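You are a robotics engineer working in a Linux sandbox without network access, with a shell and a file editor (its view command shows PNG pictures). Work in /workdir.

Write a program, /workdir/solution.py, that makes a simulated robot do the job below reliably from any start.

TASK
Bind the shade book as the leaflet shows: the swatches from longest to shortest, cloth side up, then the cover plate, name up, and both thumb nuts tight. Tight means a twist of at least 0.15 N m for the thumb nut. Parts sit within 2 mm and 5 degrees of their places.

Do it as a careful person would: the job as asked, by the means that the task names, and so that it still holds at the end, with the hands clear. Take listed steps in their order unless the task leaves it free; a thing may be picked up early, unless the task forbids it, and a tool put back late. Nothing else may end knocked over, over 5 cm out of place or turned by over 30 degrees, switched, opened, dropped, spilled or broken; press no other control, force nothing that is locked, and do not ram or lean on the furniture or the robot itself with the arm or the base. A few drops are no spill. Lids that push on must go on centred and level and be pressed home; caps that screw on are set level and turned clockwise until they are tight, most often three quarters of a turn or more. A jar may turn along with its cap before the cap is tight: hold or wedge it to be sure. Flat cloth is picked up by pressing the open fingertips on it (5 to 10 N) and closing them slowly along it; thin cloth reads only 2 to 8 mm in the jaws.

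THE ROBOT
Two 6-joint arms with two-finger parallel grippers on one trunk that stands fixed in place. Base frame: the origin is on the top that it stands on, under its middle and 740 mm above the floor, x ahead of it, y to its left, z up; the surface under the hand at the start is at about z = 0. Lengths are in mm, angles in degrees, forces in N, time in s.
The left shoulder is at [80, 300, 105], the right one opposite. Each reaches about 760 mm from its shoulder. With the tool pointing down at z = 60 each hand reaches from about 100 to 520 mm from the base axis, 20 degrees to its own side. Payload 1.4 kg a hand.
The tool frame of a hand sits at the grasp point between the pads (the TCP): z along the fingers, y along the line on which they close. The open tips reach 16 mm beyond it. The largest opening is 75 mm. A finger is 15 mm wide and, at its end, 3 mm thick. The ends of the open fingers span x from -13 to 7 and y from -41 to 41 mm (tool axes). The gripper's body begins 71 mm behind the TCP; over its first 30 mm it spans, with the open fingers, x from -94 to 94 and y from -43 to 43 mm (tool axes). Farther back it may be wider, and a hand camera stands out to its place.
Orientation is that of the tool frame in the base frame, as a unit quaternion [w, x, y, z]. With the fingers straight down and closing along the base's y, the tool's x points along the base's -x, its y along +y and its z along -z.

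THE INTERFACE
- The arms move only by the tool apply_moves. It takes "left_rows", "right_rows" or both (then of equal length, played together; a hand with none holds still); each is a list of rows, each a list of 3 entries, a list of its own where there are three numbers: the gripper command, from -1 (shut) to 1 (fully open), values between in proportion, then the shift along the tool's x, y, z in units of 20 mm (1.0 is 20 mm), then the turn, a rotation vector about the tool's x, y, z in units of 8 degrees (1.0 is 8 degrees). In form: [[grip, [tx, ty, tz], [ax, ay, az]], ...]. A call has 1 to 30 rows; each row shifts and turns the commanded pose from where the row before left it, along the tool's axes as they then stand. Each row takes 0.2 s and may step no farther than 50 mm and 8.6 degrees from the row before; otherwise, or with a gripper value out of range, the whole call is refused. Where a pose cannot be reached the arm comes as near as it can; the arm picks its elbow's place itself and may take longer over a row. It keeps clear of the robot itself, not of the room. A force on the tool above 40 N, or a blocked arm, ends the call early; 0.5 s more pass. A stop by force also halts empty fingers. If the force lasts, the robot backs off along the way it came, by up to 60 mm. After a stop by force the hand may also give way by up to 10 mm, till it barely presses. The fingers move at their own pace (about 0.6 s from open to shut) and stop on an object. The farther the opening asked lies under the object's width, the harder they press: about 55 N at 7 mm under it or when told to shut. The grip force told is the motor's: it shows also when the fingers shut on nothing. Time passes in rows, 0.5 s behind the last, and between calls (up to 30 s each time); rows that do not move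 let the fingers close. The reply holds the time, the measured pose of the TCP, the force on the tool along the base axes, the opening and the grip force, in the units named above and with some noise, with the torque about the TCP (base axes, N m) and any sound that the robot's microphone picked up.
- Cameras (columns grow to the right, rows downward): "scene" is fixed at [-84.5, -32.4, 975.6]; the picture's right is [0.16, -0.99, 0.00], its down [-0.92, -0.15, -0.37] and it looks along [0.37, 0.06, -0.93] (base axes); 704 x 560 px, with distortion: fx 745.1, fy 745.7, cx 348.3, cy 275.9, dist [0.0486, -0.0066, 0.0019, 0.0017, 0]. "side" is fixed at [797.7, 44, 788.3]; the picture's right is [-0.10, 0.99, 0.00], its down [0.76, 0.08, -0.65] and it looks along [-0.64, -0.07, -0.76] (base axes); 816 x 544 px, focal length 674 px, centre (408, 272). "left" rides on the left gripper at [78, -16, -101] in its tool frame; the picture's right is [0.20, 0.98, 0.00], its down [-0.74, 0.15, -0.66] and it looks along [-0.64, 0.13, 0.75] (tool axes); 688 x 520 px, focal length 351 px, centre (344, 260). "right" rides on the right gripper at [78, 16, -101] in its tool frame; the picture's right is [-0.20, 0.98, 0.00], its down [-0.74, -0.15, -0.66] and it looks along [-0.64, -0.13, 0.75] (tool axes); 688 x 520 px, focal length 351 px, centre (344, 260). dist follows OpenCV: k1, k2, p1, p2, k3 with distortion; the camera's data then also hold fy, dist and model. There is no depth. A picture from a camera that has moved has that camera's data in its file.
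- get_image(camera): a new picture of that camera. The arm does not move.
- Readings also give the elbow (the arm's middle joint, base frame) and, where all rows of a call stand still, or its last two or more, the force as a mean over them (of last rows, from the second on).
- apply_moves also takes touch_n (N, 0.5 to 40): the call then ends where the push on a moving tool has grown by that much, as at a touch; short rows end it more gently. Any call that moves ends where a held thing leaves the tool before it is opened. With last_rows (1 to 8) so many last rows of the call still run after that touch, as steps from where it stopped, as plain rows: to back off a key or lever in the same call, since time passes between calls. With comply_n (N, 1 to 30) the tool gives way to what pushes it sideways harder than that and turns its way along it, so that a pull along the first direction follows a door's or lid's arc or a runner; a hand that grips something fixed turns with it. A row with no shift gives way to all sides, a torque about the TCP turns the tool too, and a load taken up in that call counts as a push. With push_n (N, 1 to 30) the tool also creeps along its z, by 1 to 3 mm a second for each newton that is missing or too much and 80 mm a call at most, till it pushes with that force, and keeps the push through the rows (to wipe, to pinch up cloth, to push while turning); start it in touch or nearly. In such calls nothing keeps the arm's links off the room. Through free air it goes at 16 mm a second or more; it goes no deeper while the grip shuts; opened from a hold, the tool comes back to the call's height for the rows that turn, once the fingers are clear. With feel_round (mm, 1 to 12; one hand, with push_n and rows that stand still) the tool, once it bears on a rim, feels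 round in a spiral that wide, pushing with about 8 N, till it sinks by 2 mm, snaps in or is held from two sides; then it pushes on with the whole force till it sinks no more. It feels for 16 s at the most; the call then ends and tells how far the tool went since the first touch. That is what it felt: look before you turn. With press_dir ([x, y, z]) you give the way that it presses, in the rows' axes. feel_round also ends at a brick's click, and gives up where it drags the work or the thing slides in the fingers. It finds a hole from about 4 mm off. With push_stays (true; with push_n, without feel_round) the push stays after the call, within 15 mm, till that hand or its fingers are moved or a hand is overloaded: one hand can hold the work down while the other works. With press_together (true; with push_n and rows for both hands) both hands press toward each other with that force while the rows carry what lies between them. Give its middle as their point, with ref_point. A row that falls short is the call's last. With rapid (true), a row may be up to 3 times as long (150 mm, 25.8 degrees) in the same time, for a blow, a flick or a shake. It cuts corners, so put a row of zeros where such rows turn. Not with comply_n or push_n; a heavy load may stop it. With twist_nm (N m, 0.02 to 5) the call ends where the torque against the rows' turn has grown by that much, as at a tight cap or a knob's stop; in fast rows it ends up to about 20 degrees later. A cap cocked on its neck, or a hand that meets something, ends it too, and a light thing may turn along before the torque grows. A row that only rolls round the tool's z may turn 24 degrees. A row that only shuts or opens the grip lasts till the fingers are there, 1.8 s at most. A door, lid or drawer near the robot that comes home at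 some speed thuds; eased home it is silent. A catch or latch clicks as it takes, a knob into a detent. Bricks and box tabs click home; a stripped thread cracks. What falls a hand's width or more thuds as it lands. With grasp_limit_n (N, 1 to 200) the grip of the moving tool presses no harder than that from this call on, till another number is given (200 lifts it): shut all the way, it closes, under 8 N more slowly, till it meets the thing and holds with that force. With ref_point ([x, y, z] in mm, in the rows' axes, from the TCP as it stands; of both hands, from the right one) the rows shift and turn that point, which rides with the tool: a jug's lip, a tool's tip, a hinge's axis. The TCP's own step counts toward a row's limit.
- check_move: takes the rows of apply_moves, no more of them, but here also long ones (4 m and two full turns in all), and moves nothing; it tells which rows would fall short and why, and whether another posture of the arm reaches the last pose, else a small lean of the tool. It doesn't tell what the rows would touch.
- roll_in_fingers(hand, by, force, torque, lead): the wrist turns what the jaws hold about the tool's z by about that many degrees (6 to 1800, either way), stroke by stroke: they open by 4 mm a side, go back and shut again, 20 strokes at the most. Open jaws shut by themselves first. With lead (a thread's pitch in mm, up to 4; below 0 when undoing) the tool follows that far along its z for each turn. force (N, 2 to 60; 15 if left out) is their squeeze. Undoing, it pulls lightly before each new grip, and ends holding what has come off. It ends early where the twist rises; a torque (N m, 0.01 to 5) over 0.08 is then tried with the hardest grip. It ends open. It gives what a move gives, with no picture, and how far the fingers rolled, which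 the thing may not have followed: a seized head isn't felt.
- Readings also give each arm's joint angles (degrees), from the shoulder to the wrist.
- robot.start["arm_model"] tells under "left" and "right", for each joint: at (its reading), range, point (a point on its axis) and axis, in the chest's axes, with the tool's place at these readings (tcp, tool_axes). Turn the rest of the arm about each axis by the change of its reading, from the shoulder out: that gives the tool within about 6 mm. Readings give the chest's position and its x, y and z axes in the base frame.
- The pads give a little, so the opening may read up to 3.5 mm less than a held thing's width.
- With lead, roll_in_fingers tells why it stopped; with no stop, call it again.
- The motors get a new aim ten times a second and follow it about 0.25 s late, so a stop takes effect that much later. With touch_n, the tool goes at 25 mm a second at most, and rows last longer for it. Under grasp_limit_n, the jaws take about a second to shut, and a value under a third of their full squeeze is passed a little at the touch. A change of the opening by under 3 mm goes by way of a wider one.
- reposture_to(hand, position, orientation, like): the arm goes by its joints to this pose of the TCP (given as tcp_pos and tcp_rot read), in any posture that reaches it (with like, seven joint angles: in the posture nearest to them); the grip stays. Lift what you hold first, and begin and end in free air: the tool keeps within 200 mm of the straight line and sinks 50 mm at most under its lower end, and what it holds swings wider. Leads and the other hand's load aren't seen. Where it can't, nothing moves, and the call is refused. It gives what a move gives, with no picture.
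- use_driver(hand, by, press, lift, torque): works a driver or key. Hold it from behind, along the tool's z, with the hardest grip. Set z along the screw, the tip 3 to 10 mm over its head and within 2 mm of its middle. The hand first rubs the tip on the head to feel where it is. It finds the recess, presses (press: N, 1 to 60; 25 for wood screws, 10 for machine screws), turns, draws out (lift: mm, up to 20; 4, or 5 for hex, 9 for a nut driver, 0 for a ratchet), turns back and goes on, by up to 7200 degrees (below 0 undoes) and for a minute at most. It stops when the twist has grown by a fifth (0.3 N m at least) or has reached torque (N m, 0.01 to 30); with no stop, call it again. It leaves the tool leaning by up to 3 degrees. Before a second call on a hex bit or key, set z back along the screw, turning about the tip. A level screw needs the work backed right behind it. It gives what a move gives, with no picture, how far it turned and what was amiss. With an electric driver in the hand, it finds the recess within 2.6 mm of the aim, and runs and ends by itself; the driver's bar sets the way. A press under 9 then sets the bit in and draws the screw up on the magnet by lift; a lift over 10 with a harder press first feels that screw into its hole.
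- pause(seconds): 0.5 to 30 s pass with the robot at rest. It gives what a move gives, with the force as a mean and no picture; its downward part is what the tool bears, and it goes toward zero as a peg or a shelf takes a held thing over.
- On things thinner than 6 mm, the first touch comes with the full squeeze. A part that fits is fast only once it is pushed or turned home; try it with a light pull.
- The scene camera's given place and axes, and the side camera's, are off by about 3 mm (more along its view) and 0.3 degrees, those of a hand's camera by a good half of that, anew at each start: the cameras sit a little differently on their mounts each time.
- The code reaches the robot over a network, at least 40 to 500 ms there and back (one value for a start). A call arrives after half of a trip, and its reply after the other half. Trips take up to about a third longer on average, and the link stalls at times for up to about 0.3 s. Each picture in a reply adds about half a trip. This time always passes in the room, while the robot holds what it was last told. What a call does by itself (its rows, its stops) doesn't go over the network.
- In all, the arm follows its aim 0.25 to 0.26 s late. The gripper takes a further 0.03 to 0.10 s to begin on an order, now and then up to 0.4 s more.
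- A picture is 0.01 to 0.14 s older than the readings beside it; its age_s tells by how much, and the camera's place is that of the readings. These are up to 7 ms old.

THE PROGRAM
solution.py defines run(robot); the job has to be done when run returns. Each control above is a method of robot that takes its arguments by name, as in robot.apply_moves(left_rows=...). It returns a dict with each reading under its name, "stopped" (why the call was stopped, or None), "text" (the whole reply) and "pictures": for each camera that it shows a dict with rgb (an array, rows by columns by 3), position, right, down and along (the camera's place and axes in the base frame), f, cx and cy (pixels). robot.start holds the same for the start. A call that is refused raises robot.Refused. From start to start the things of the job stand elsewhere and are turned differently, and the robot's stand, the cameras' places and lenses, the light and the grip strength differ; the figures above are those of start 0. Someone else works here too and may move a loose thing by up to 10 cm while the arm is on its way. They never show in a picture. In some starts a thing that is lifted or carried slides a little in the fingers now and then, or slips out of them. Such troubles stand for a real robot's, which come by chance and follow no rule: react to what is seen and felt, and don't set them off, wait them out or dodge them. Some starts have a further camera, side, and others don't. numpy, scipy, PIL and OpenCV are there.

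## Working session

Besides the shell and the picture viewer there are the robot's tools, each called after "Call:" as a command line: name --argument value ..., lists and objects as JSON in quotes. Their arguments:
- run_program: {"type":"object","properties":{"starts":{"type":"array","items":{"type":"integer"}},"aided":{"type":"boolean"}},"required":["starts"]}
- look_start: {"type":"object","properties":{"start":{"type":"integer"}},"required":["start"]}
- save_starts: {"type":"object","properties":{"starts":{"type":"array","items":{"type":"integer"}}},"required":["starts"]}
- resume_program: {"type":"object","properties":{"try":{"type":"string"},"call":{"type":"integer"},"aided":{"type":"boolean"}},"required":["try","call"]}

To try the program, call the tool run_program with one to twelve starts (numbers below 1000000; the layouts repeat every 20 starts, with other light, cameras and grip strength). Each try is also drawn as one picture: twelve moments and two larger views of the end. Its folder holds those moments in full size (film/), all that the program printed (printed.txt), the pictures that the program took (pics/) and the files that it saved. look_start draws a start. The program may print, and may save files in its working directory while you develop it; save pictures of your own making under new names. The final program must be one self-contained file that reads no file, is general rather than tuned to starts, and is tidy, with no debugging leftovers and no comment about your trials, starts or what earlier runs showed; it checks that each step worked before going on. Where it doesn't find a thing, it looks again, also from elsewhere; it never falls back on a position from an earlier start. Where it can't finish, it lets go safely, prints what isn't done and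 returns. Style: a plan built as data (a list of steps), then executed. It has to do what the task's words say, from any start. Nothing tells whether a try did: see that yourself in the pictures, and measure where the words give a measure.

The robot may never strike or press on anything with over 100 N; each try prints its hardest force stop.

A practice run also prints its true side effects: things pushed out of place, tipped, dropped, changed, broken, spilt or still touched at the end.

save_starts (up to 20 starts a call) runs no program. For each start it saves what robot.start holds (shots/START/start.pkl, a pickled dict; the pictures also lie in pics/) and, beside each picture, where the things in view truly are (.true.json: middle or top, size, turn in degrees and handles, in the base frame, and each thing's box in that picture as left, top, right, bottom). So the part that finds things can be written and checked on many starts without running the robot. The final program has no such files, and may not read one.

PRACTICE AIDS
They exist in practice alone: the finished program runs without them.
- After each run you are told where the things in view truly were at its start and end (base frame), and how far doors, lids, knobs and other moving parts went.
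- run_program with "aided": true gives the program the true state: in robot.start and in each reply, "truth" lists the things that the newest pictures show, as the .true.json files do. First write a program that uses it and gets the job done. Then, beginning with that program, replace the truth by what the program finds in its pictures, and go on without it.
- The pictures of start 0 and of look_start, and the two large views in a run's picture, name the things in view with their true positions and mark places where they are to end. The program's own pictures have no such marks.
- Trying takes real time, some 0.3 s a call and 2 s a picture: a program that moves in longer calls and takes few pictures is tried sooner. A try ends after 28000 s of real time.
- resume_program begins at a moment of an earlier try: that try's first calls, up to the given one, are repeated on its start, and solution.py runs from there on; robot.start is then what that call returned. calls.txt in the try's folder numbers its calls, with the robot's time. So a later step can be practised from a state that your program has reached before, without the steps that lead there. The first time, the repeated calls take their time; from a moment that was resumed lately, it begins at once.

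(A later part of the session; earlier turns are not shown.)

Call:
run_program --starts '[112,113,114,115,116,117,118,119,120,121,122,123]'

```text
start 112: the program ran to its end; ended at 1041 s after 469 calls; force stops 0; side effects: none; picture: runs/026_start112/film.png
truly, at the start (base frame, mm): blue swatch middle [337.0, -110.0, 22.0], turned -90.0 degrees; red swatch middle [348.0, 360.0, 22.0], turned -90.0 degrees; green swatch middle [359.0, 180.0, 22.0], turned -90.0 degrees; black swatch middle [405.0, 270.0, 22.0], turned -90.0 degrees; yellow swatch middle [416.0, -20.0, 22.0], turned -90.0 degrees; pink swatch middle [256.0, -20.0, 22.0], turned -90.0 degrees; teal swatch middle [247.0, 270.0, 22.0], turned -90.0 degrees; cover plate middle [424.0, -200.0, 22.0], turned -90.0 degrees; thumb nut middle [261.0, -269.0, 7.0], turned -127.0 degrees; thumb nut middle [150.0, -168.0, 7.0], turned 67.0 degrees; shade book back middle [335.0, 80.0, 34.0], turned -90.0 degrees; shade book board middle [340.0, 80.0, 10.0], turned -90.0 degrees; shade book leaflet middle [614.0, 77.0, 133.0], turned -90.0 degrees
truly, at the end (base frame, mm): blue swatch middle [336.0, 80.0, 24.0], turned -90.0 degrees; red swatch middle [346.0, 80.0, 27.0], turned -90.0 degrees; green swatch middle [357.0, 81.0, 30.0], turned -91.0 degrees; black swatch middle [368.0, 80.0, 33.0], turned -91.0 degrees; yellow swatch middle [379.0, 80.0, 36.0], turned -91.0 degrees; pink swatch middle [390.0, 80.0, 39.0], turned -91.0 degrees; teal swatch middle [402.0, 80.0, 42.0], turned -90.0 degrees; cover plate middle [412.0, 80.0, 46.0], turned -91.0 degrees; thumb nut middle [438.0, 79.0, 55.0], turned 117.0 degrees; thumb nut middle [386.0, 80.0, 55.0], turned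 22.0 degrees; shade book back middle [333.0, 80.0, 34.0], turned -91.0 degrees; shade book board middle [340.0, 80.0, 10.0], turned -90.0 degrees
The book is bound and both nuts are tight.

start 113: the program ran to its end; ended at 1128 s after 527 calls; force stops 0; side effects: none; picture: runs/026_start113/film.png
truly, at the start (base frame, mm): blue swatch middle [337.0, -210.0, 22.0], turned -90.0 degrees; red swatch middle [348.0, 260.0, 22.0], turned -90.0 degrees; green swatch middle [359.0, 80.0, 22.0], turned -90.0 degrees; black swatch middle [405.0, 170.0, 22.0], turned -90.0 degrees; yellow swatch middle [416.0, -120.0, 22.0], turned -90.0 degrees; pink swatch middle [256.0, -120.0, 22.0], turned -90.0 degrees; teal swatch middle [247.0, 170.0, 22.0], turned -90.0 degrees; cover plate middle [424.0, -300.0, 22.0], turned -90.0 degrees; thumb nut middle [148.0, -163.0, 7.0], turned 9.0 degrees; thumb nut middle [137.0, -314.0, 7.0], turned 147.0 degrees; shade book back middle [335.0, -20.0, 34.0], turned -90.0 degrees; shade book board middle [340.0, -20.0, 10.0], turned -90.0 degrees; shade book leaflet middle [615.0, -39.0, 133.0], turned -91.0 degrees
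truly, at the end (base frame, mm): blue swatch middle [337.0, -20.0, 24.0], turned -91.0 degrees; red swatch middle [348.0, -21.0, 27.0], turned -90.0 degrees; green swatch middle [359.0, -20.0, 30.0], turned -91.0 degrees; black swatch middle [370.0, -21.0, 33.0], turned -91.0 degrees; yellow swatch middle [381.0, -20.0, 36.0], turned -91.0 degrees; pink swatch middle [392.0, -20.0, 39.0], turned -91.0 degrees; teal swatch middle [403.0, -21.0, 42.0], turned -91.0 degrees; cover plate middle [414.0, -21.0, 46.0], turned -90.0 degrees; thumb nut middle [388.0, -21.0, 55.0], turned -81.0 degrees; thumb nut middle [440.0, -21.0, 55.0], turned 104.0 degrees; shade book back middle [335.0, -20.0, 34.0], turned -90.0 degrees; shade book board middle [340.0, -20.0, 10.0], turned -90.0 degrees
fasten far - the nut slipped from the fingers
The book is bound and both nuts are tight.

start 114: the program ran to its end; ended at 1074 s after 494 calls; force stops 0; side effects: none; picture: runs/026_start114/film.png
truly, at the start (base frame, mm): blue swatch middle [337.0, -210.0, 22.0], turned -90.0 degrees; red swatch middle [348.0, 260.0, 22.0], turned -90.0 degrees; green swatch middle [359.0, 80.0, 22.0], turned -90.0 degrees; black swatch middle [405.0, 170.0, 22.0], turned -90.0 degrees; yellow swatch middle [416.0, -120.0, 22.0], turned -90.0 degrees; pink swatch middle [256.0, -120.0, 22.0], turned -90.0 degrees; teal swatch middle [247.0, 170.0, 22.0], turned -90.0 degrees; cover plate middle [424.0, -300.0, 22.0], turned -90.0 degrees; thumb nut middle [220.0, -396.0, 7.0], turned 100.0 degrees; thumb nut middle [151.0, -304.0, 7.0], turned 89.0 degrees; shade book back middle [335.0, -20.0, 34.0], turned -90.0 degrees; shade book board middle [340.0, -20.0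, 10.0], turned -90.0 degrees; shade book leaflet middle [615.0, -20.0, 133.0], turned -90.0 degrees
truly, at the end (base frame, mm): blue swatch middle [336.0, -19.0, 24.0], turned -91.0 degrees; red swatch middle [347.0, -20.0, 27.0], turned -91.0 degrees; green swatch middle [358.0, -20.0, 30.0], turned -91.0 degrees; black swatch middle [369.0, -20.0, 33.0], turned -91.0 degrees; yellow swatch middle [380.0, -20.0, 36.0], turned -91.0 degrees; pink swatch middle [391.0, -21.0, 39.0], turned -91.0 degrees; teal swatch middle [402.0, -20.0, 42.0], turned -91.0 degrees; cover plate middle [413.0, -21.0, 46.0], turned -90.0 degrees; thumb nut middle [387.0, -20.0, 55.0], turned 98.0 degrees; thumb nut middle [439.0, -21.0, 55.0], turned -36.0 degrees; shade book back middle [334.0, -20.0, 34.0], turned -91.0 degrees; shade book board middle [340.0, -20.0, 10.0], turned -90.0 degrees
The book is bound and both nuts are tight.

start 115: the program ran to its end; ended at 1057 s after 497 calls; force stops 0; side effects: none; picture: runs/026_start115/film.png
truly, at the start (base frame, mm): blue swatch middle [337.0, -210.0, 22.0], turned -90.0 degrees; red swatch middle [348.0, 260.0, 22.0], turned -90.0 degrees; green swatch middle [359.0, 80.0, 22.0], turned -90.0 degrees; black swatch middle [405.0, 170.0, 22.0], turned -90.0 degrees; yellow swatch middle [416.0, -120.0, 22.0], turned -90.0 degrees; pink swatch middle [256.0, -120.0, 22.0], turned -90.0 degrees; teal swatch middle [247.0, 170.0, 22.0], turned -90.0 degrees; cover plate middle [424.0, -300.0, 22.0], turned -90.0 degrees; thumb nut middle [461.0, -384.0, 7.0], turned -70.0 degrees; thumb nut middle [146.0, -228.0, 7.0], turned -126.0 degrees; shade book back middle [335.0, -20.0, 34.0],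 turned -90.0 degrees; shade book board middle [340.0, -20.0, 10.0], turned -90.0 degrees; shade book leaflet middle [615.0, -20.0, 133.0], turned -90.0 degrees
truly, at the end (base frame, mm): blue swatch middle [336.0, -20.0, 24.0], turned -90.0 degrees; red swatch middle [347.0, -19.0, 27.0], turned -91.0 degrees; green swatch middle [358.0, -20.0, 30.0], turned -91.0 degrees; black swatch middle [369.0, -20.0, 33.0], turned -91.0 degrees; yellow swatch middle [380.0, -20.0, 36.0], turned -91.0 degrees; pink swatch middle [391.0, -20.0, 39.0], turned -91.0 degrees; teal swatch middle [402.0, -21.0, 42.0], turned -91.0 degrees; cover plate middle [412.0, -21.0, 46.0], turned -90.0 degrees; thumb nut middle [439.0, -21.0, 55.0], turned -125.0 degrees; thumb nut middle [387.0, -21.0, 55.0], turned 152.0 degrees; shade book back middle [334.0, -20.0, 34.0], turned -91.0 degrees; shade book board middle [340.0, -20.0, 10.0], turned -90.0 degrees
The book is bound and both nuts are tight.

start 116: the program ran to its end; ended at 1170 s after 522 calls; force stops 0; side effects: none; picture: runs/026_start116/film.png
truly, at the start (base frame, mm): blue swatch middle [337.0, -160.0, 22.0], turned -90.0 degrees; red swatch middle [348.0, 310.0, 22.0], turned -90.0 degrees; green swatch middle [359.0, 130.0, 22.0], turned -90.0 degrees; black swatch middle [405.0, 220.0, 22.0], turned -90.0 degrees; yellow swatch middle [416.0, -70.0, 22.0], turned -90.0 degrees; pink swatch middle [256.0, -70.0, 22.0], turned -90.0 degrees; teal swatch middle [247.0, 220.0, 22.0], turned -90.0 degrees; cover plate middle [424.0, -250.0, 22.0], turned -90.0 degrees; thumb nut middle [339.0, -244.0, 18.0], turned -115.0 degrees; thumb nut middle [249.0, -310.0, 9.0], turned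 -70.0 degrees; shade book back middle [335.0, 30.0, 34.0], turned -90.0 degrees; shade book board middle [340.0, 30.0, 10.0], turned -90.0 degrees; shade book leaflet middle [616.0, 22.0, 133.0], turned -89.0 degrees
truly, at the end (base frame, mm): blue swatch middle [335.0, 30.0, 24.0], turned -90.0 degrees; red swatch middle [346.0, 30.0, 27.0], turned -90.0 degrees; green swatch middle [357.0, 30.0, 30.0], turned -91.0 degrees; black swatch middle [369.0, 30.0, 33.0], turned -90.0 degrees; yellow swatch middle [380.0, 30.0, 36.0], turned -90.0 degrees; pink swatch middle [391.0, 29.0, 39.0], turned -90.0 degrees; teal swatch middle [401.0, 30.0, 42.0], turned -91.0 degrees; cover plate middle [412.0, 29.0, 46.0], turned -90.0 degrees; thumb nut middle [439.0, 29.0, 55.0], turned 163.0 degrees; thumb nut middle [387.0, 29.0, 55.0], turned -31.0 degrees; shade book back middle [334.0, 30.0, 34.0], turned -91.0 degrees; shade book board middle [340.0, 30.0, 10.0], turned -90.0 degrees
bind yellow - stopped in row 9 (right hand): the held thing left the tool; the commanded pose is now the measured one
The book is bound and both nuts are tight.

start 117: the program ran to its end; ended at 1063 s after 498 calls; force stops 0; side effects: none; picture: runs/026_start117/film.png
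truly, at the start (base frame, mm): blue swatch middle [337.0, -210.0, 22.0], turned -90.0 degrees; red swatch middle [348.0, 260.0, 22.0], turned -90.0 degrees; green swatch middle [359.0, 80.0, 22.0], turned -90.0 degrees; black swatch middle [405.0, 170.0, 22.0], turned -90.0 degrees; yellow swatch middle [416.0, -120.0, 22.0], turned -90.0 degrees; pink swatch middle [256.0, -120.0, 22.0], turned -90.0 degrees; teal swatch middle [247.0, 170.0, 22.0], turned -90.0 degrees; cover plate middle [424.0, -300.0, 22.0], turned -90.0 degrees; thumb nut middle [227.0, -392.0, 7.0], turned -9.0 degrees; thumb nut middle [146.0, -322.0, 7.0], turned 32.0 degrees; shade book back middle [335.0, -20.0, 34.0], turned -90.0 degrees; shade book board middle [340.0, -20.0, 10.0], turned -90.0 degrees; shade book leaflet middle [621.0, -24.0, 133.0], turned -90.0 degrees
truly, at the end (base frame, mm): blue swatch middle [337.0, -21.0, 24.0], turned -90.0 degrees; red swatch middle [347.0, -20.0, 27.0], turned -91.0 degrees; green swatch middle [358.0, -20.0, 30.0], turned -91.0 degrees; black swatch middle [369.0, -20.0, 33.0], turned -92.0 degrees; yellow swatch middle [381.0, -20.0, 36.0], turned -91.0 degrees; pink swatch middle [391.0, -20.0, 39.0], turned -91.0 degrees; teal swatch middle [403.0, -21.0, 42.0], turned -91.0 degrees; cover plate middle [413.0, -21.0, 46.0], turned -90.0 degrees; thumb nut middle [439.0, -21.0, 55.0], turned -57.0 degrees; thumb nut middle [387.0, -21.0, 55.0], turned 8.0 degrees; shade book back middle [334.0, -20.0, 34.0], turned -91.0 degrees
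The book is bound and both nuts are tight.

start 118: the program ran to its end; ended at 1017 s after 483 calls; force stops 0; side effects: none; picture: runs/026_start118/film.png
truly, at the start (base frame, mm): blue swatch middle [337.0, -210.0, 22.0], turned -90.0 degrees; red swatch middle [348.0, 260.0, 22.0], turned -90.0 degrees; green swatch middle [359.0, 80.0, 22.0], turned -90.0 degrees; black swatch middle [405.0, 170.0, 22.0], turned -90.0 degrees; yellow swatch middle [416.0, -120.0, 22.0], turned -90.0 degrees; pink swatch middle [256.0, -120.0, 22.0], turned -90.0 degrees; teal swatch middle [247.0, 170.0, 22.0], turned -90.0 degrees; cover plate middle [424.0, -300.0, 22.0], turned -90.0 degrees; thumb nut middle [171.0, -375.0, 7.0], turned -158.0 degrees; thumb nut middle [475.0, -362.0, 9.0], turned -55.0 degrees; shade book back middle [335.0, -20.0, 34.0], turned -90.0 degrees; shade book board middle [340.0, -20.0, 10.0], turned -90.0 degrees; shade book leaflet middle [618.0, -25.0, 133.0], turned -89.0 degrees
truly, at the end (base frame, mm): blue swatch middle [336.0, -20.0, 24.0], turned -90.0 degrees; red swatch middle [347.0, -20.0, 27.0], turned -91.0 degrees; green swatch middle [358.0, -20.0, 30.0], turned -91.0 degrees; black swatch middle [369.0, -20.0, 33.0], turned -91.0 degrees; yellow swatch middle [380.0, -20.0, 36.0], turned -91.0 degrees; pink swatch middle [391.0, -21.0, 39.0], turned -91.0 degrees; teal swatch middle [402.0, -20.0, 42.0], turned -91.0 degrees; cover plate middle [413.0, -21.0, 46.0], turned -90.0 degrees; thumb nut middle [387.0, -21.0, 55.0], turned -89.0 degrees; thumb nut middle [439.0, -21.0, 55.0], turned 137.0 degrees; shade book back middle [334.0, -20.0, 34.0], turned -91.0 degrees
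The book is bound and both nuts are tight.

start 119: the program ran to its end; ended at 1176 s after 536 calls; force stops 0; side effects: none; picture: runs/026_start119/film.png
truly, at the start (base frame, mm): blue swatch middle [337.0, -110.0, 22.0], turned -90.0 degrees; red swatch middle [348.0, 360.0, 22.0], turned -90.0 degrees; green swatch middle [359.0, 180.0, 22.0], turned -90.0 degrees; black swatch middle [405.0, 270.0, 22.0], turned -90.0 degrees; yellow swatch middle [416.0, -20.0, 22.0], turned -90.0 degrees; pink swatch middle [256.0, -20.0, 22.0], turned -90.0 degrees; teal swatch middle [247.0, 270.0, 22.0], turned -90.0 degrees; cover plate middle [424.0, -200.0, 22.0], turned -90.0 degrees; thumb nut middle [185.0, -214.0, 18.0], turned 94.0 degrees; thumb nut middle [315.0, -259.0, 11.0], turned 28.0 degrees; shade book back middle [335.0, 80.0, 34.0], turned -90.0 degrees; shade book board middle [340.0, 80.0, 10.0], turned -90.0 degrees; shade book leaflet middle [625.0, 75.0, 133.0], turned -90.0 degrees
truly, at the end (base frame, mm): blue swatch middle [335.0, 80.0, 24.0], turned -90.0 degrees; red swatch middle [346.0, 79.0, 27.0], turned -89.0 degrees; green swatch middle [357.0, 81.0, 30.0], turned -91.0 degrees; black swatch middle [369.0, 80.0, 33.0], turned -91.0 degrees; yellow swatch middle [379.0, 80.0, 36.0], turned -91.0 degrees; pink swatch middle [390.0, 80.0, 39.0], turned -91.0 degrees; teal swatch middle [401.0, 80.0, 42.0], turned -90.0 degrees; cover plate middle [412.0, 80.0, 46.0], turned -90.0 degrees; thumb nut middle [439.0, 79.0, 55.0], turned 31.0 degrees; thumb nut middle [387.0, 80.0, 55.0], turned -171.0 degrees; shade book back middle [334.0, 80.0, 34.0], turned -90.0 degrees; shade book board middle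 [340.0, 80.0, 10.0], turned -90.0 degrees
bind pink - stopped in row 9 (left hand): the held thing left the tool; the commanded pose is now the measured one
The book is bound and both nuts are tight.

start 120: the program ran to its end; ended at 1265 s after 620 calls; force stops 0; side effects: none; picture: runs/026_start120/film.png
truly, at the start (base frame, mm): blue swatch middle [287.0, -160.0, 22.0], turned -90.0 degrees; red swatch middle [298.0, 310.0, 22.0], turned -90.0 degrees; green swatch middle [309.0, 130.0, 22.0], turned -90.0 degrees; black swatch middle [355.0, 220.0, 22.0], turned -90.0 degrees; yellow swatch middle [366.0, -70.0, 22.0], turned -90.0 degrees; pink swatch middle [206.0, -70.0, 22.0], turned -90.0 degrees; teal swatch middle [197.0, 220.0, 22.0], turned -90.0 degrees; cover plate middle [374.0, -250.0, 22.0], turned -90.0 degrees; thumb nut middle [132.0, -217.0, 18.0], turned 0.0 degrees; thumb nut middle [282.0, -314.0, 12.0], turned 176.0 degrees; shade book leaflet middle [572.0, 47.0, 133.0], turned -90.0 degrees; shade book back middle [285.0, 30.0, 34.0], turned -90.0 degrees; shade book board middle [290.0, 30.0, 10.0], turned -90.0 degrees
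truly, at the end (base frame, mm): blue swatch middle [286.0, 31.0, 24.0], turned -91.0 degrees; red swatch middle [297.0, 30.0, 27.0], turned -91.0 degrees; green swatch middle [308.0, 30.0, 30.0], turned -91.0 degrees; black swatch middle [319.0, 30.0, 33.0], turned -91.0 degrees; yellow swatch middle [330.0, 30.0, 36.0], turned -91.0 degrees; pink swatch middle [341.0, 30.0, 39.0], turned -91.0 degrees; teal swatch middle [352.0, 30.0, 42.0], turned -91.0 degrees; cover plate middle [363.0, 29.0, 46.0], turned -90.0 degrees; thumb nut middle [389.0, 29.0, 55.0], turned -80.0 degrees; thumb nut middle [337.0, 30.0, 55.0], turned -9.0 degrees; shade book back middle [284.0, 30.0, 34.0], turned -91.0 degrees; shade book board middle [290.0, 30.0, 10.0], turned -90.0 degrees
fasten far - the nut does not go on
The book is bound and both nuts are tight.

start 121: the program ran to its end; ended at 1081 s after 497 calls; force stops 0; side effects: none; picture: runs/026_start121/film.png
truly, at the start (base frame, mm): blue swatch middle [287.0, -210.0, 22.0], turned -90.0 degrees; red swatch middle [298.0, 260.0, 22.0], turned -90.0 degrees; green swatch middle [309.0, 80.0, 22.0], turned -90.0 degrees; black swatch middle [355.0, 170.0, 22.0], turned -90.0 degrees; yellow swatch middle [366.0, -120.0, 22.0], turned -90.0 degrees; pink swatch middle [206.0, -120.0, 22.0], turned -90.0 degrees; teal swatch middle [197.0, 170.0, 22.0], turned -90.0 degrees; cover plate middle [374.0, -300.0, 22.0], turned -90.0 degrees; thumb nut middle [270.0, -364.0, 7.0], turned 61.0 degrees; thumb nut middle [184.0, -398.0, 7.0], turned 85.0 degrees; shade book leaflet middle [568.0, -44.0, 133.0], turned -91.0 degrees; shade book back middle [285.0, -20.0, 34.0], turned -90.0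 degrees; shade book board middle [290.0, -20.0, 10.0], turned -90.0 degrees
truly, at the end (base frame, mm): blue swatch middle [286.0, -21.0, 24.0], turned -91.0 degrees; red swatch middle [297.0, -20.0, 27.0], turned -91.0 degrees; green swatch middle [308.0, -20.0, 30.0], turned -91.0 degrees; black swatch middle [320.0, -21.0, 33.0], turned -91.0 degrees; yellow swatch middle [330.0, -21.0, 36.0], turned -90.0 degrees; pink swatch middle [341.0, -21.0, 39.0], turned -91.0 degrees; teal swatch middle [352.0, -21.0, 42.0], turned -91.0 degrees; cover plate middle [363.0, -21.0, 46.0], turned -90.0 degrees; thumb nut middle [389.0, -21.0, 54.0], turned 53.0 degrees; thumb nut middle [337.0, -21.0, 55.0], turned 62.0 degrees; shade book back middle [284.0, -20.0, 34.0], turned -91.0 degrees
bind blue - stopped in row 10 (right hand): the held thing left the tool; the commanded pose is now the measured one
The book is bound and both nuts are tight.

start 122: the program ran to its end; ended at 2385 s after 1010 calls; force stops 0; side effects: shade back tipped; picture: runs/026_start122/film.png
truly, at the start (base frame, mm): blue swatch middle [337.0, -110.0, 22.0], turned -90.0 degrees; red swatch middle [348.0, 360.0, 22.0], turned -90.0 degrees; green swatch middle [359.0, 180.0, 22.0], turned -90.0 degrees; black swatch middle [405.0, 270.0, 22.0], turned -90.0 degrees; yellow swatch middle [416.0, -20.0, 22.0], turned -90.0 degrees; pink swatch middle [256.0, -20.0, 22.0], turned -90.0 degrees; teal swatch middle [247.0, 270.0, 22.0], turned -90.0 degrees; cover plate middle [424.0, -200.0, 22.0], turned -90.0 degrees; thumb nut middle [401.0, -294.0, 7.0], turned 12.0 degrees; thumb nut middle [254.0, -276.0, 7.0], turned -8.0 degrees; shade book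 back middle [335.0, 80.0, 34.0], turned -90.0 degrees; shade book board middle [340.0, 80.0, 10.0], turned -90.0 degrees; shade book leaflet middle [623.0, 84.0, 133.0], turned -90.0 degrees
truly, at the end (base frame, mm): green swatch middle [235.0, -116.0, 37.0], turned 172.0 degrees; black swatch middle [236.0, -104.0, 37.0], turned 173.0 degrees; yellow swatch middle [237.0, -93.0, 37.0], turned 173.0 degrees; pink swatch middle [239.0, -82.0, 36.0], turned 172.0 degrees; teal swatch middle [240.0, -70.0, 36.0], turned 172.0 degrees; cover plate middle [242.0, -59.0, 35.0], turned 172.0 degrees; shade book back middle [231.0, -138.0, 29.0], turned 172.0 degrees; shade book board middle [340.0, 80.0, 10.0], turned -90.0 degrees
fasten near - the fingers find no nut on the near post
fasten near - the nut is not where it was
fasten near - no loose nut is in sight
fasten near - no loose nut is in sight
fasten near - no loose nut is in sight
fasten near - no loose nut is in sight
fasten near - no loose nut is in sight
fasten near - no loose nut is in sight
Not done: fasten near; retighten far

start 123: the program ran to its end; ended at 1025 s after 490 calls; force stops 0; side effects: none; picture: runs/026_start123/film.png
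truly, at the start (base frame, mm): blue swatch middle [337.0, -210.0, 22.0], turned -90.0 degrees; red swatch middle [348.0, 260.0, 22.0], turned -90.0 degrees; green swatch middle [359.0, 80.0, 22.0], turned -90.0 degrees; black swatch middle [405.0, 170.0, 22.0], turned -90.0 degrees; yellow swatch middle [416.0, -120.0, 22.0], turned -90.0 degrees; pink swatch middle [256.0, -120.0, 22.0], turned -90.0 degrees; teal swatch middle [247.0, 170.0, 22.0], turned -90.0 degrees; cover plate middle [424.0, -300.0, 22.0], turned -90.0 degrees; thumb nut middle [197.0, -362.0, 9.0], turned -28.0 degrees; thumb nut middle [334.0, -397.0, 7.0], turned -140.0 degrees; shade book back middle [335.0, -20.0, 34.0], turned -90.0 degrees; shade book board middle [340.0, -20.0, 10.0], turned -90.0 degrees; shade book leaflet middle [619.0, -48.0, 133.0], turned -90.0 degrees
truly, at the end (base frame, mm): blue swatch middle [336.0, -21.0, 24.0], turned -91.0 degrees; red swatch middle [347.0, -21.0, 27.0], turned -90.0 degrees; green swatch middle [358.0, -21.0, 30.0], turned -91.0 degrees; black swatch middle [369.0, -20.0, 33.0], turned -91.0 degrees; yellow swatch middle [380.0, -21.0, 36.0], turned -90.0 degrees; pink swatch middle [391.0, -21.0, 39.0], turned -90.0 degrees; teal swatch middle [402.0, -21.0, 42.0], turned -90.0 degrees; cover plate middle [414.0, -21.0, 46.0], turned -90.0 degrees; thumb nut middle [440.0, -21.0, 55.0], turned -26.0 degrees; thumb nut middle [388.0, -21.0, 55.0], turned 99.0 degrees; shade book back middle [335.0, -20.0, 34.0], turned -91.0 degrees
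fasten near - stopped in row 13 (right hand): the held thing left the tool; the commanded pose is now the measured one
The book is bound and both nuts are tight.
```

```bash
cd /workdir/runs/026_start122; grep -v "CHECK " out.txt | grep -n "CHECKPOINT\|TROUBLE" | cut -c1-200; grep -v "CHECK " out.txt | awk '/CHECKPOINT.*fasten.*far/{f=1} f' | head -90 | cut -c1-260
```

```text
2:[3|p0|4s] CHECKPOINT 3 ('survey',)
18:[28|p5|48s] CHECKPOINT 28 ('bind', 'blue')
34:[54|p10|95s] CHECKPOINT 54 ('bind', 'red')
52:[78|p15|133s] CHECKPOINT 78 ('bind', 'green')
73:[110|p21|182s] CHECKPOINT 110 ('bind', 'black')
88:[130|p25|214s] CHECKPOINT 130 ('bind', 'yellow')
106:[154|p30|253s] CHECKPOINT 154 ('bind', 'pink')
121:[175|p34|288s] CHECKPOINT 175 ('bind', 'teal')
136:[198|p38|328s] CHECKPOINT 198 ('bind', 'cover')
194:[336|p51|670s] CHECKPOINT 336 ('fasten', 'far')
238:[457|p58|986s] TROUBLE fasten ('near',) the fingers find no nut on the near post
240:[461|p58|993s] CHECKPOINT 461 clear
273:[531|p73|1231s] TROUBLE fasten ('near',) the nut is not where it was
274:[532|p73|1235s] CHECKPOINT 532 clear
302:[613|p97|1426s] TROUBLE fasten ('near',) no loose nut is in sight
303:[614|p97|1430s] CHECKPOINT 614 clear
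330:[694|p121|1620s] TROUBLE fasten ('near',) no loose nut is in sight
331:[695|p121|1624s] CHECKPOINT 695 clear
357:[774|p145|1811s] TROUBLE fasten ('near',) no loose nut is in sight
358:[775|p145|1815s] CHECKPOINT 775 clear
383:[852|p169|2000s] TROUBLE fasten ('near',) no loose nut is in sight
384:[853|p169|2004s] CHECKPOINT 853 clear
410:[932|p193|2193s] TROUBLE fasten ('near',) no loose nut is in sight
411:[933|p193|2197s] CHECKPOINT 933 clear
435:[1009|p217|2381s] TROUBLE fasten ('near',) no loose nut is in sight
436:[1010|p217|2385s] CHECKPOINT 1010 clear
437:[1010|p217|2385s] CHECKPOINT 1010 clear
[336|p51|670s] CHECKPOINT 336 ('fasten', 'far')
[336|p51|670s] sweeps near [('right', 25, 100), ('right', 30, 120), ('left', 15, 120), ('left', 20, 120), ('left', 25, 120), ('left', 30, 120)]
[337|p51|675s] resync left [ 0.14 -1.17 -0.63  1.99 -0.4  -0.47]
[339|p52|676s] nut spot [ 255.43 -276.82    9.  ] 447.77
[342|p53|682s]   look r  [ 255.8 -275.8   79.5] d [0.5 0.5 0.6] [ 0.1 -0.1 -0.1] sd [0.85 0.27 0.69] boa65/65
[342|p53|682s] nut 0.87 [ 254.28 -275.53    8.89] 0.02 -6.75
[343|p53|682s] grasp 9.81 right [ 251.38 -280.55   17.77] lean 25.0 heading 60.0 bank 0.0 pinch [-1.5  0.  10.5] 42.0 own 60.576117715772554 free 2.1241386115094265 hover [  0.   0. -32.]
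[344|p53|691s] resync right [-0.58  0.22 -0.09  0.12 -0.52 -0.94]
[348|p54|696s]   look r  [ 244.3 -292.5   45.4] d [ 1.2 -0.1 -0.4] [-0.   0.2  0.1] sd [0.16 0.67 0.56] boa190/244
[348|p54|696s] nut 0.98 [ 255.58 -275.33    9.1 ] 0.16 -156.42
[350|p54|700s] closing [0.47 2.76 0.29]
[354|p55|705s]   look r  [ 253.2 -281.7   34.3] d [-0.1 -0.4 -0.4] [ 0.   0.1 -0.1] sd [0.12 0.51 0.37] boa234/323 blu16/28 red15/22 held 0.89 [-0.2  0.  11.4] 24.9 gap 22.0
[358|p56|715s]   look r  [381.9  74.9  88.9] d [ 0.4 -0.  -0.5] [-0.2 -0.1 -0. ] sd [0.14 0.18 0.2 ] boa122/160 pos21/23 yel3/9 pin8/21 tea21/23 cov6/9 held 0.86 [-0.1  0.  11.5] 25.1 gap 22.0
[358|p56|715s] book [-1.44  0.36  0.  ] 0.32
[358|p56|715s] hover [ 1.33  3.02 -0.  ] 13.42 [-0.9   0.35  0.21]
[363|p57|720s]   look r  [382.9  77.3  89.4] d [-0.4  0.1 -0.1] [-0. -0.  0.] sd [0.13 0.16 0.17] boa119/158 pos21/23 pin8/19 tea21/23 cov7/10 held 0.91 [-0.1  0.  11.6] 25.1 gap 22.0
[363|p57|720s] book [-1.51  0.23  0.  ] 0.29
[363|p57|720s] hover [ 0.27  0.36 -0.  ] 13.92 [-0.28  0.16  0.36]
[365|p57|724s] in [-0.68  0.07 -4.19] [-0.93  2.06 49.73]
[367|p57|728s] started [-0.9  -0.27  4.16]
[373|p58|744s]   look l  [382.2  80.5  94.8] d [ 0.6 -0.2  0.1] [-0.1 -0.1  0.1] sd [0.13 0.15 0.21] boa131/153 pos3/23 yel3/9 pin15/20 tea11/23 cov2/11
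[373|p58|744s] book [-1.54  0.23  0.  ] 0.28
[373|p58|744s] on post 0.7 [ 0.59 -0.49  3.43] 0.24
[377|p58|754s] stroke 119.76 0.01 [0.08 0.21 0.09] 24.1 [-0.41 -2.69 -0.44] [0. 0. 0.] [-0.27  1.46 -1.13  1.49 -0.41 -1.13]
[381|p58|766s] stroke 239.62 0.04 [-0.07  0.04  0.12] 22.3 [-0.11 -1.86 -2.25] [ 0.67 -1.99  1.32] [-0.28  1.21 -1.44  1.63 -1.   -1.13]
[385|p58|778s] stroke 359.86 -0.03 [-0.04 -0.21  0.06] 23.4 [-0.09 -1.08 -1.64] [ 0.86 -2.7   2.12] [-0.44  1.25 -1.58  1.62 -1.59 -0.79]
[389|p58|790s] stroke 479.84 0.01 [-0.05 -0.09  0.09] 23.7 [ 0.15 -0.48 -1.43] [ 0.92 -3.01  2.81] [-0.43  1.35 -1.85  1.78 -1.69 -0.98]
[393|p58|802s] stroke 599.72 0.02 [-0.06 -0.17  0.11] 22.4 [ 0.07 -0.39 -1.25] [ 0.67 -3.37  3.64] [-0.19  1.13 -1.6   1.55 -1.39 -0.95]
[397|p58|814s] stroke 719.56 -0.02 [-0.05 -0.23  0.07] 23.5 [ 0.22 -0.7  -0.95] [ 0.57 -3.01  4.14] [-0.21  1.29 -1.86  1.95 -1.29 -0.96]
[401|p58|826s] stroke 839.23 -0.03 [-0.03  0.09  0.06] 23.6 [-0.08 -0.56 -0.23] [ 0.69 -3.2   4.29] [-0.11  1.51 -2.12  2.09 -1.19 -0.96]
[405|p58|838s] stroke 959.37 -0.0 [-0.07 -0.29  0.08] 22.4 [ 0.13 -0.09 -0.26] [ 0.64 -3.24  4.69] [-0.2   1.   -1.39  1.37 -1.29 -0.65]
[409|p58|850s] stroke 1079.37 0.01 [-0.04 -0.15  0.09] 23.8 [ 0.39 -0.95 -0.74] [ 0.6  -3.74  5.12] [-0.17  1.31 -2.22  2.27 -1.19 -0.72]
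[413|p58|862s] stroke 1199.13 0.05 [-0.03 -0.08  0.13] 23.7 [ 0.42 -0.65 -0.45] [ 0.64 -4.    5.5 ] [-0.26  1.13 -1.82  1.96 -1.58 -1.11]
[417|p58|875s] stroke 1319.08 -0.02 [ 0.01 -0.08  0.07] 22.2 [ 0.68  0.03 -1.35] [ 0.75 -4.26  6.13] [-0.14  1.04 -2.08  2.11 -1.48 -0.79]
[421|p58|886s] stroke 1438.78 0.03 [-0.03  0.03  0.11] 23.4 [ 0.38  0.14 -1.34] [ 0.9  -4.12  6.52] [ 0.04  1.34 -2.57  2.5  -0.98 -0.71]
[425|p58|898s] stroke 1558.45 0.0 [-0.08 -0.03  0.09] 23.9 [ 0.62 -0.   -0.14] [ 1.06 -3.74  6.68] [-0.19  1.33 -2.29  2.34 -1.39 -1.04]
[429|p58|910s] stroke 1678.4 -0.02 [-0.02 -0.07  0.07] 22.4 [ 0.46  0.31 -1.45] [ 1.19 -3.88  7.24] [-0.09  1.04 -2.33  2.37 -1.29 -0.64]
[433|p58|922s] stroke 1798.51 0.0 [-0.07 -0.21  0.09] 23.4 [ 0.36 -1.   -0.24] [ 0.74 -3.86  7.24] [-0.07  1.29 -2.57  2.65 -0.89 -0.52]
[437|p58|934s] stroke 1918.68 0.03 [-0.02 -0.11  0.12] 23.6 [ 0.39 -0.12 -0.93] [ 0.84 -3.76  7.78] [-0.18  1.19 -2.68  2.67 -1.39 -0.63]
[441|p58|946s] stroke 2038.46 -0.03 [0.01 0.   0.06] 22.3 [ 0.08 -0.39 -1.44] [ 0.59 -3.44  8.38] [ 0.01  1.33 -3.04  3.19 -0.79 -0.74]
[445|p58|958s] stroke 2157.51 0.13 [-0.05 -0.1   0.22] 23.3 [ 0.42  0.78 -1.24] [ 1.01 -3.27  8.9 ] [-0.02  1.25 -2.99  3.02 -1.29 -1.47]
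[449|p58|969s] stroke 2210.66 0.12 [0.09 0.03 0.21] 22.5 [ 2.92 -1.74 -0.83] [ 1.26 -3.46  9.59] [-0.06 -1.26 -0.97  1.67 -1.02 -1.42]
[453|p58|978s] STOP apply_moves stopped in row 7 (left hand): the torque grew by the amount asked; the commanded pose is now the measured one
[453|p58|978s] stroke 2248.16 0.65 [ 0.11 -0.1  -0.07] 21.9 [ 4.38 -1.3  -0.28] [ 0.67 -3.38  9.85] [0. 0. 0. 0. 0. 0.]
[457|p58|986s] TROUBLE fasten ('near',) the fingers find no nut on the near post
[460|p58|992s] resync left [ 0.04  0.23 -1.02  0.9  -0.9  -1.58]
[461|p58|993s] CHECKPOINT 461 clear
[461|p58|993s] sweeps near [('right', 25, 100), ('right', 30, 120), ('left', 15, 120), ('left', 20, 120), ('left', 25, 120), ('left', 30, 120)]
[462|p59|993s] nut spot [387.3   81.28  57.  ] 327.82
[465|p60|1002s]   look l  [372.3  92.5 121.8] d [0.1 0.7 0.1] [ 0.1 -0.1  0.1] sd [0.16 0.18 0.24] boa196/208 pin13/22 tea18/23 cov20/25
[465|p60|1002s] nut 0.79 [388.93  79.11  53.01] 179.98 71.58
[466|p60|1002s] grasp 307.53 left [388.93  86.18  63.62] lean 45.0 heading -90.0 bank 0.0 pinch [ 2.5  0.  12.5] 42.0 own 231.3386423709448 free 1.3349642253001264 hover [ -8.28   0.   -30.91]
[469|p61|1013s]   look l  [388.1 103.8  88.4] d [-0.5  0.1 -0.4] [0.5 0.  0.1] sd [0.13 0.39 0.12] boa216/281 gre6/17 bla11/22 yel10/22 pin13/22 tea17/23 cov26/27
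[472|p62|1021s]   look l  [373.   90.9 117.6] d [0.  0.4 0.1] [ 0. -0.  0.] sd [0.16 0.16 0.22] boa190/202 pin12/22 tea20/23 cov20/25
[472|p62|1021s] nut 0.76 [388.96  79.21  53.07] 179.96 52.21
[474|p62|1032s] grasp 324.13 right [385.42  73.08  63.67] lean 45.0 heading 60.0 bank 0.0 pinch [ 2.5  0.  12.5] 42.0 own 227.71386871332265 free 1.3898756804975463 hover [ -8.28   0.   -30.91]
[478|p63|1042s]   look r  [378.6  56.7  81.4] d [-0.2 -0.4 -1.3] [-0.3  0.   0. ] sd [0.14 0.43 0.16] boa142/236 bla2/11 yel11/23 pin13/23 tea21/23 cov13/14
[482|p64|1056s]   look l  [374.   91.  117.7] d [ 0.2  0.3 -0.1] [ 0.  -0.   0.1] sd [0.14 0.16 0.21] boa190/205 pin12/21 tea17/23 cov20/25
[482|p64|1056s] nut 0.78 [388.97  79.15  53.03] 179.98 50.05
[483|p64|1056s] grasp 334.73 left [383.97  74.15  63.63] lean 45.0 heading 45.0 bank 0.0 pinch [ 2.5  0.  12.5] 42.0 own 224.27166411787022 free 1.3479593094025475 hover [ -8.28   0.   -30.91]
[487|p65|1078s]   look l  [373.5  62.2  89.9] d [ 0.9 -1.1  0. ] [-0.4 -0.3 -0.1] sd [0.13 0.16 0.11] boa153/252 bla0/11 yel9/23 pin13/23 tea21/23 cov12/14
[491|p66|1087s]   look l  [372.8  91.1 117.1] d [0.2 0.1 0.1] [-0.  -0.   0.1] sd [0.15 0.16 0.23] boa189/200 pin12/22 tea18/23 cov21/25
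[491|p66|1087s] nut 0.81 [388.97  79.29  53.09] 179.94 62.86
[493|p66|1112s] grasp 351.96 right [388.97  72.22  63.7 ] lean 45.0 heading 90.0 bank 0.0 pinch [ 2.5  0.  12.5] 42.0 own 268.30106242010146 free 1.4130672495106822 hover [ -8.28   0.   -30.91]
[497|p67|1123s]   look r  [391.   55.5  90.3] d [ 0.3 -0.8 -0.6] [-0.2 -0.2 -0.2] sd [0.14 0.32 0.12] boa172/279 gre13/17 bla11/22 yel11/22 pin16/22 tea21/23 cov25/27
[501|p68|1137s]   look l  [374.7  90.5 118.6] d [0.  0.3 0. ] [0.  0.  0.1] sd [0.14 0.14 0.22] boa187/203 pin13/19 tea19/23 cov21/25
[501|p68|1137s] nut 0.78 [388.99  79.12  53.03] 179.96 89.75
[502|p68|1137s] grasp 360.77 left [386.28  76.42  66.14] lean -40.0 heading -135.0 bank 0.0 pinch [-5.5  0.  12.5] 42.0 own 206.46922024878546 free 2.5092894703692066 hover [  0.   0. -32.]
[506|p69|1173s]   look l  [370.8  64.5  86.7] d [ 0.6 -0.6  0.2] [-0.2 -0.1  0.2] sd [0.23 0.17 0.21] boa100/112 pin4/12 tea12/16 cov34/42
[506|p69|1173s] nut 0.83 [386.62  80.93  52.97] 179.95 -17.5
[507|p69|1177s] closing [ 0.97 -0.73 -0.07]
[511|p70|1182s]   look l  [382.4  77.2  67.6] d [-0.5 -0.7 -0.7] [-0.1  0.  -0.1] sd [0.19 0.14 0.3 ] boa82/96 tea2/12 cov23/44 held 0.78 [-4.2  0.1 12.6] 140.0 gap 23.0
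[513|p70|1195s] resync left [-1.17  0.52  0.52  0.54 -0.18  1.3 ]
[515|p70|1199s] resync left [-1.07  0.52  0.62  0.54  0.02  1.5 ]
[518|p71|1201s]   look l UNSURE [242.2 -72.5  57. ] d [-0.4  0.1 -0.3] [-0.   0.1 -0. ] sd [0.3  0.76 0.3 ] boa98/381 blu0/23 red0/23 gre5/23 bla0/23 yel0/23 pin1/20 tea0/14 held 0.68 [-3.5  0.  12.3] 130.4 gap 24.2
[523|p71|1212s] set down [252.5  -73.54  33.6 ] 78.24
[527|p72|1216s]   look l UNSURE [242.3 -71.8  54.6] d [-0.1  0.  -0.6] [-0.2  0.1  0. ] sd [0.79 0.8  0.3 ] boa57/325 blu0/23 red0/23 gre3/23 bla2/23 yel11/23 pin0/22 tea0/16 cov0/12
[527|p72|1216s] nut 0.1 [325.28  49.61  28.03] 180.0 -132.19
[531|p73|1231s]   look r  [242.5 -89.3  98.3] d [ 0.4 -0.5  0.2] [-0.  -0.1  0.1] sd [0.17 0.32 0.35] boa253/363 pos1/26 blu0/18 yel1/10 pin0/22 tea0/23 cov6/23
[531|p73|1231s] TROUBLE fasten ('near',) the nut is not where it was
[532|p73|1235s] CHECKPOINT 532 clear
[532|p73|1235s] sweeps near [('right', 25, 100), ('right', 30, 120), ('left', 15, 120), ('left', 20, 120), ('left', 25, 120), ('left', 30, 120)]
[537|p75|1241s] resync right [ 0.72  1.05 -1.62  0.63 -0.19  0.06]
[545|p78|1257s]   look r UNSURE [ 136.3 -400.9   67.2] d [-0.   0.3  0.2] [ 0. -0.  0.] sd [1.03 0.81 0.98] boa8/10
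[548|p79|1264s]   look r UNSURE [ 222.2 -405.4  162.7] d [-0.1  0.7  0.1] [ 0.1 -0.   0. ] sd [1.14 0.86 1.06] boa11/11
[551|p80|1270s]   look r UNSURE [ 406.3 -405.8  160.1] d [-0.   0.4  0.2] [ 0.1 -0.   0. ] sd [0.89 0.74 0.92] boa12/12
[554|p81|1277s]   look r  [ 244.9 -291.7  164. ] d [-0.2  0.1  0.1] [ 0.1 -0.  -0. ] sd [0.83 0.48 0.75] boa107/139
[557|p82|1285s]   look r  [ 140.3 -172.6   67.5] d [1.9 2.4 0.5] [ 0.3 -0.1  0. ] sd [0.44 0.4  0.84] boa59/80
[560|p83|1292s]   look r  [136.5 -71.9 163.7] d [ 0.6  0.3 -0.2] [-0.2 -0.   0. ] sd [0.22 0.59 0.59] boa349/495 blu0/23 red0/23 gre3/23 bla1/20 yel2/14
[563|p84|1298s]   look r  [ 282.9 -135.8  162.2] d [-0.6  0.2  0.6] [ 0.1 -0.1  0.2] sd [0.3  0.29 0.31] boa303/347 blu0/23 red0/23 gre0/23 bla0/23 yel1/23 pin0/19
```

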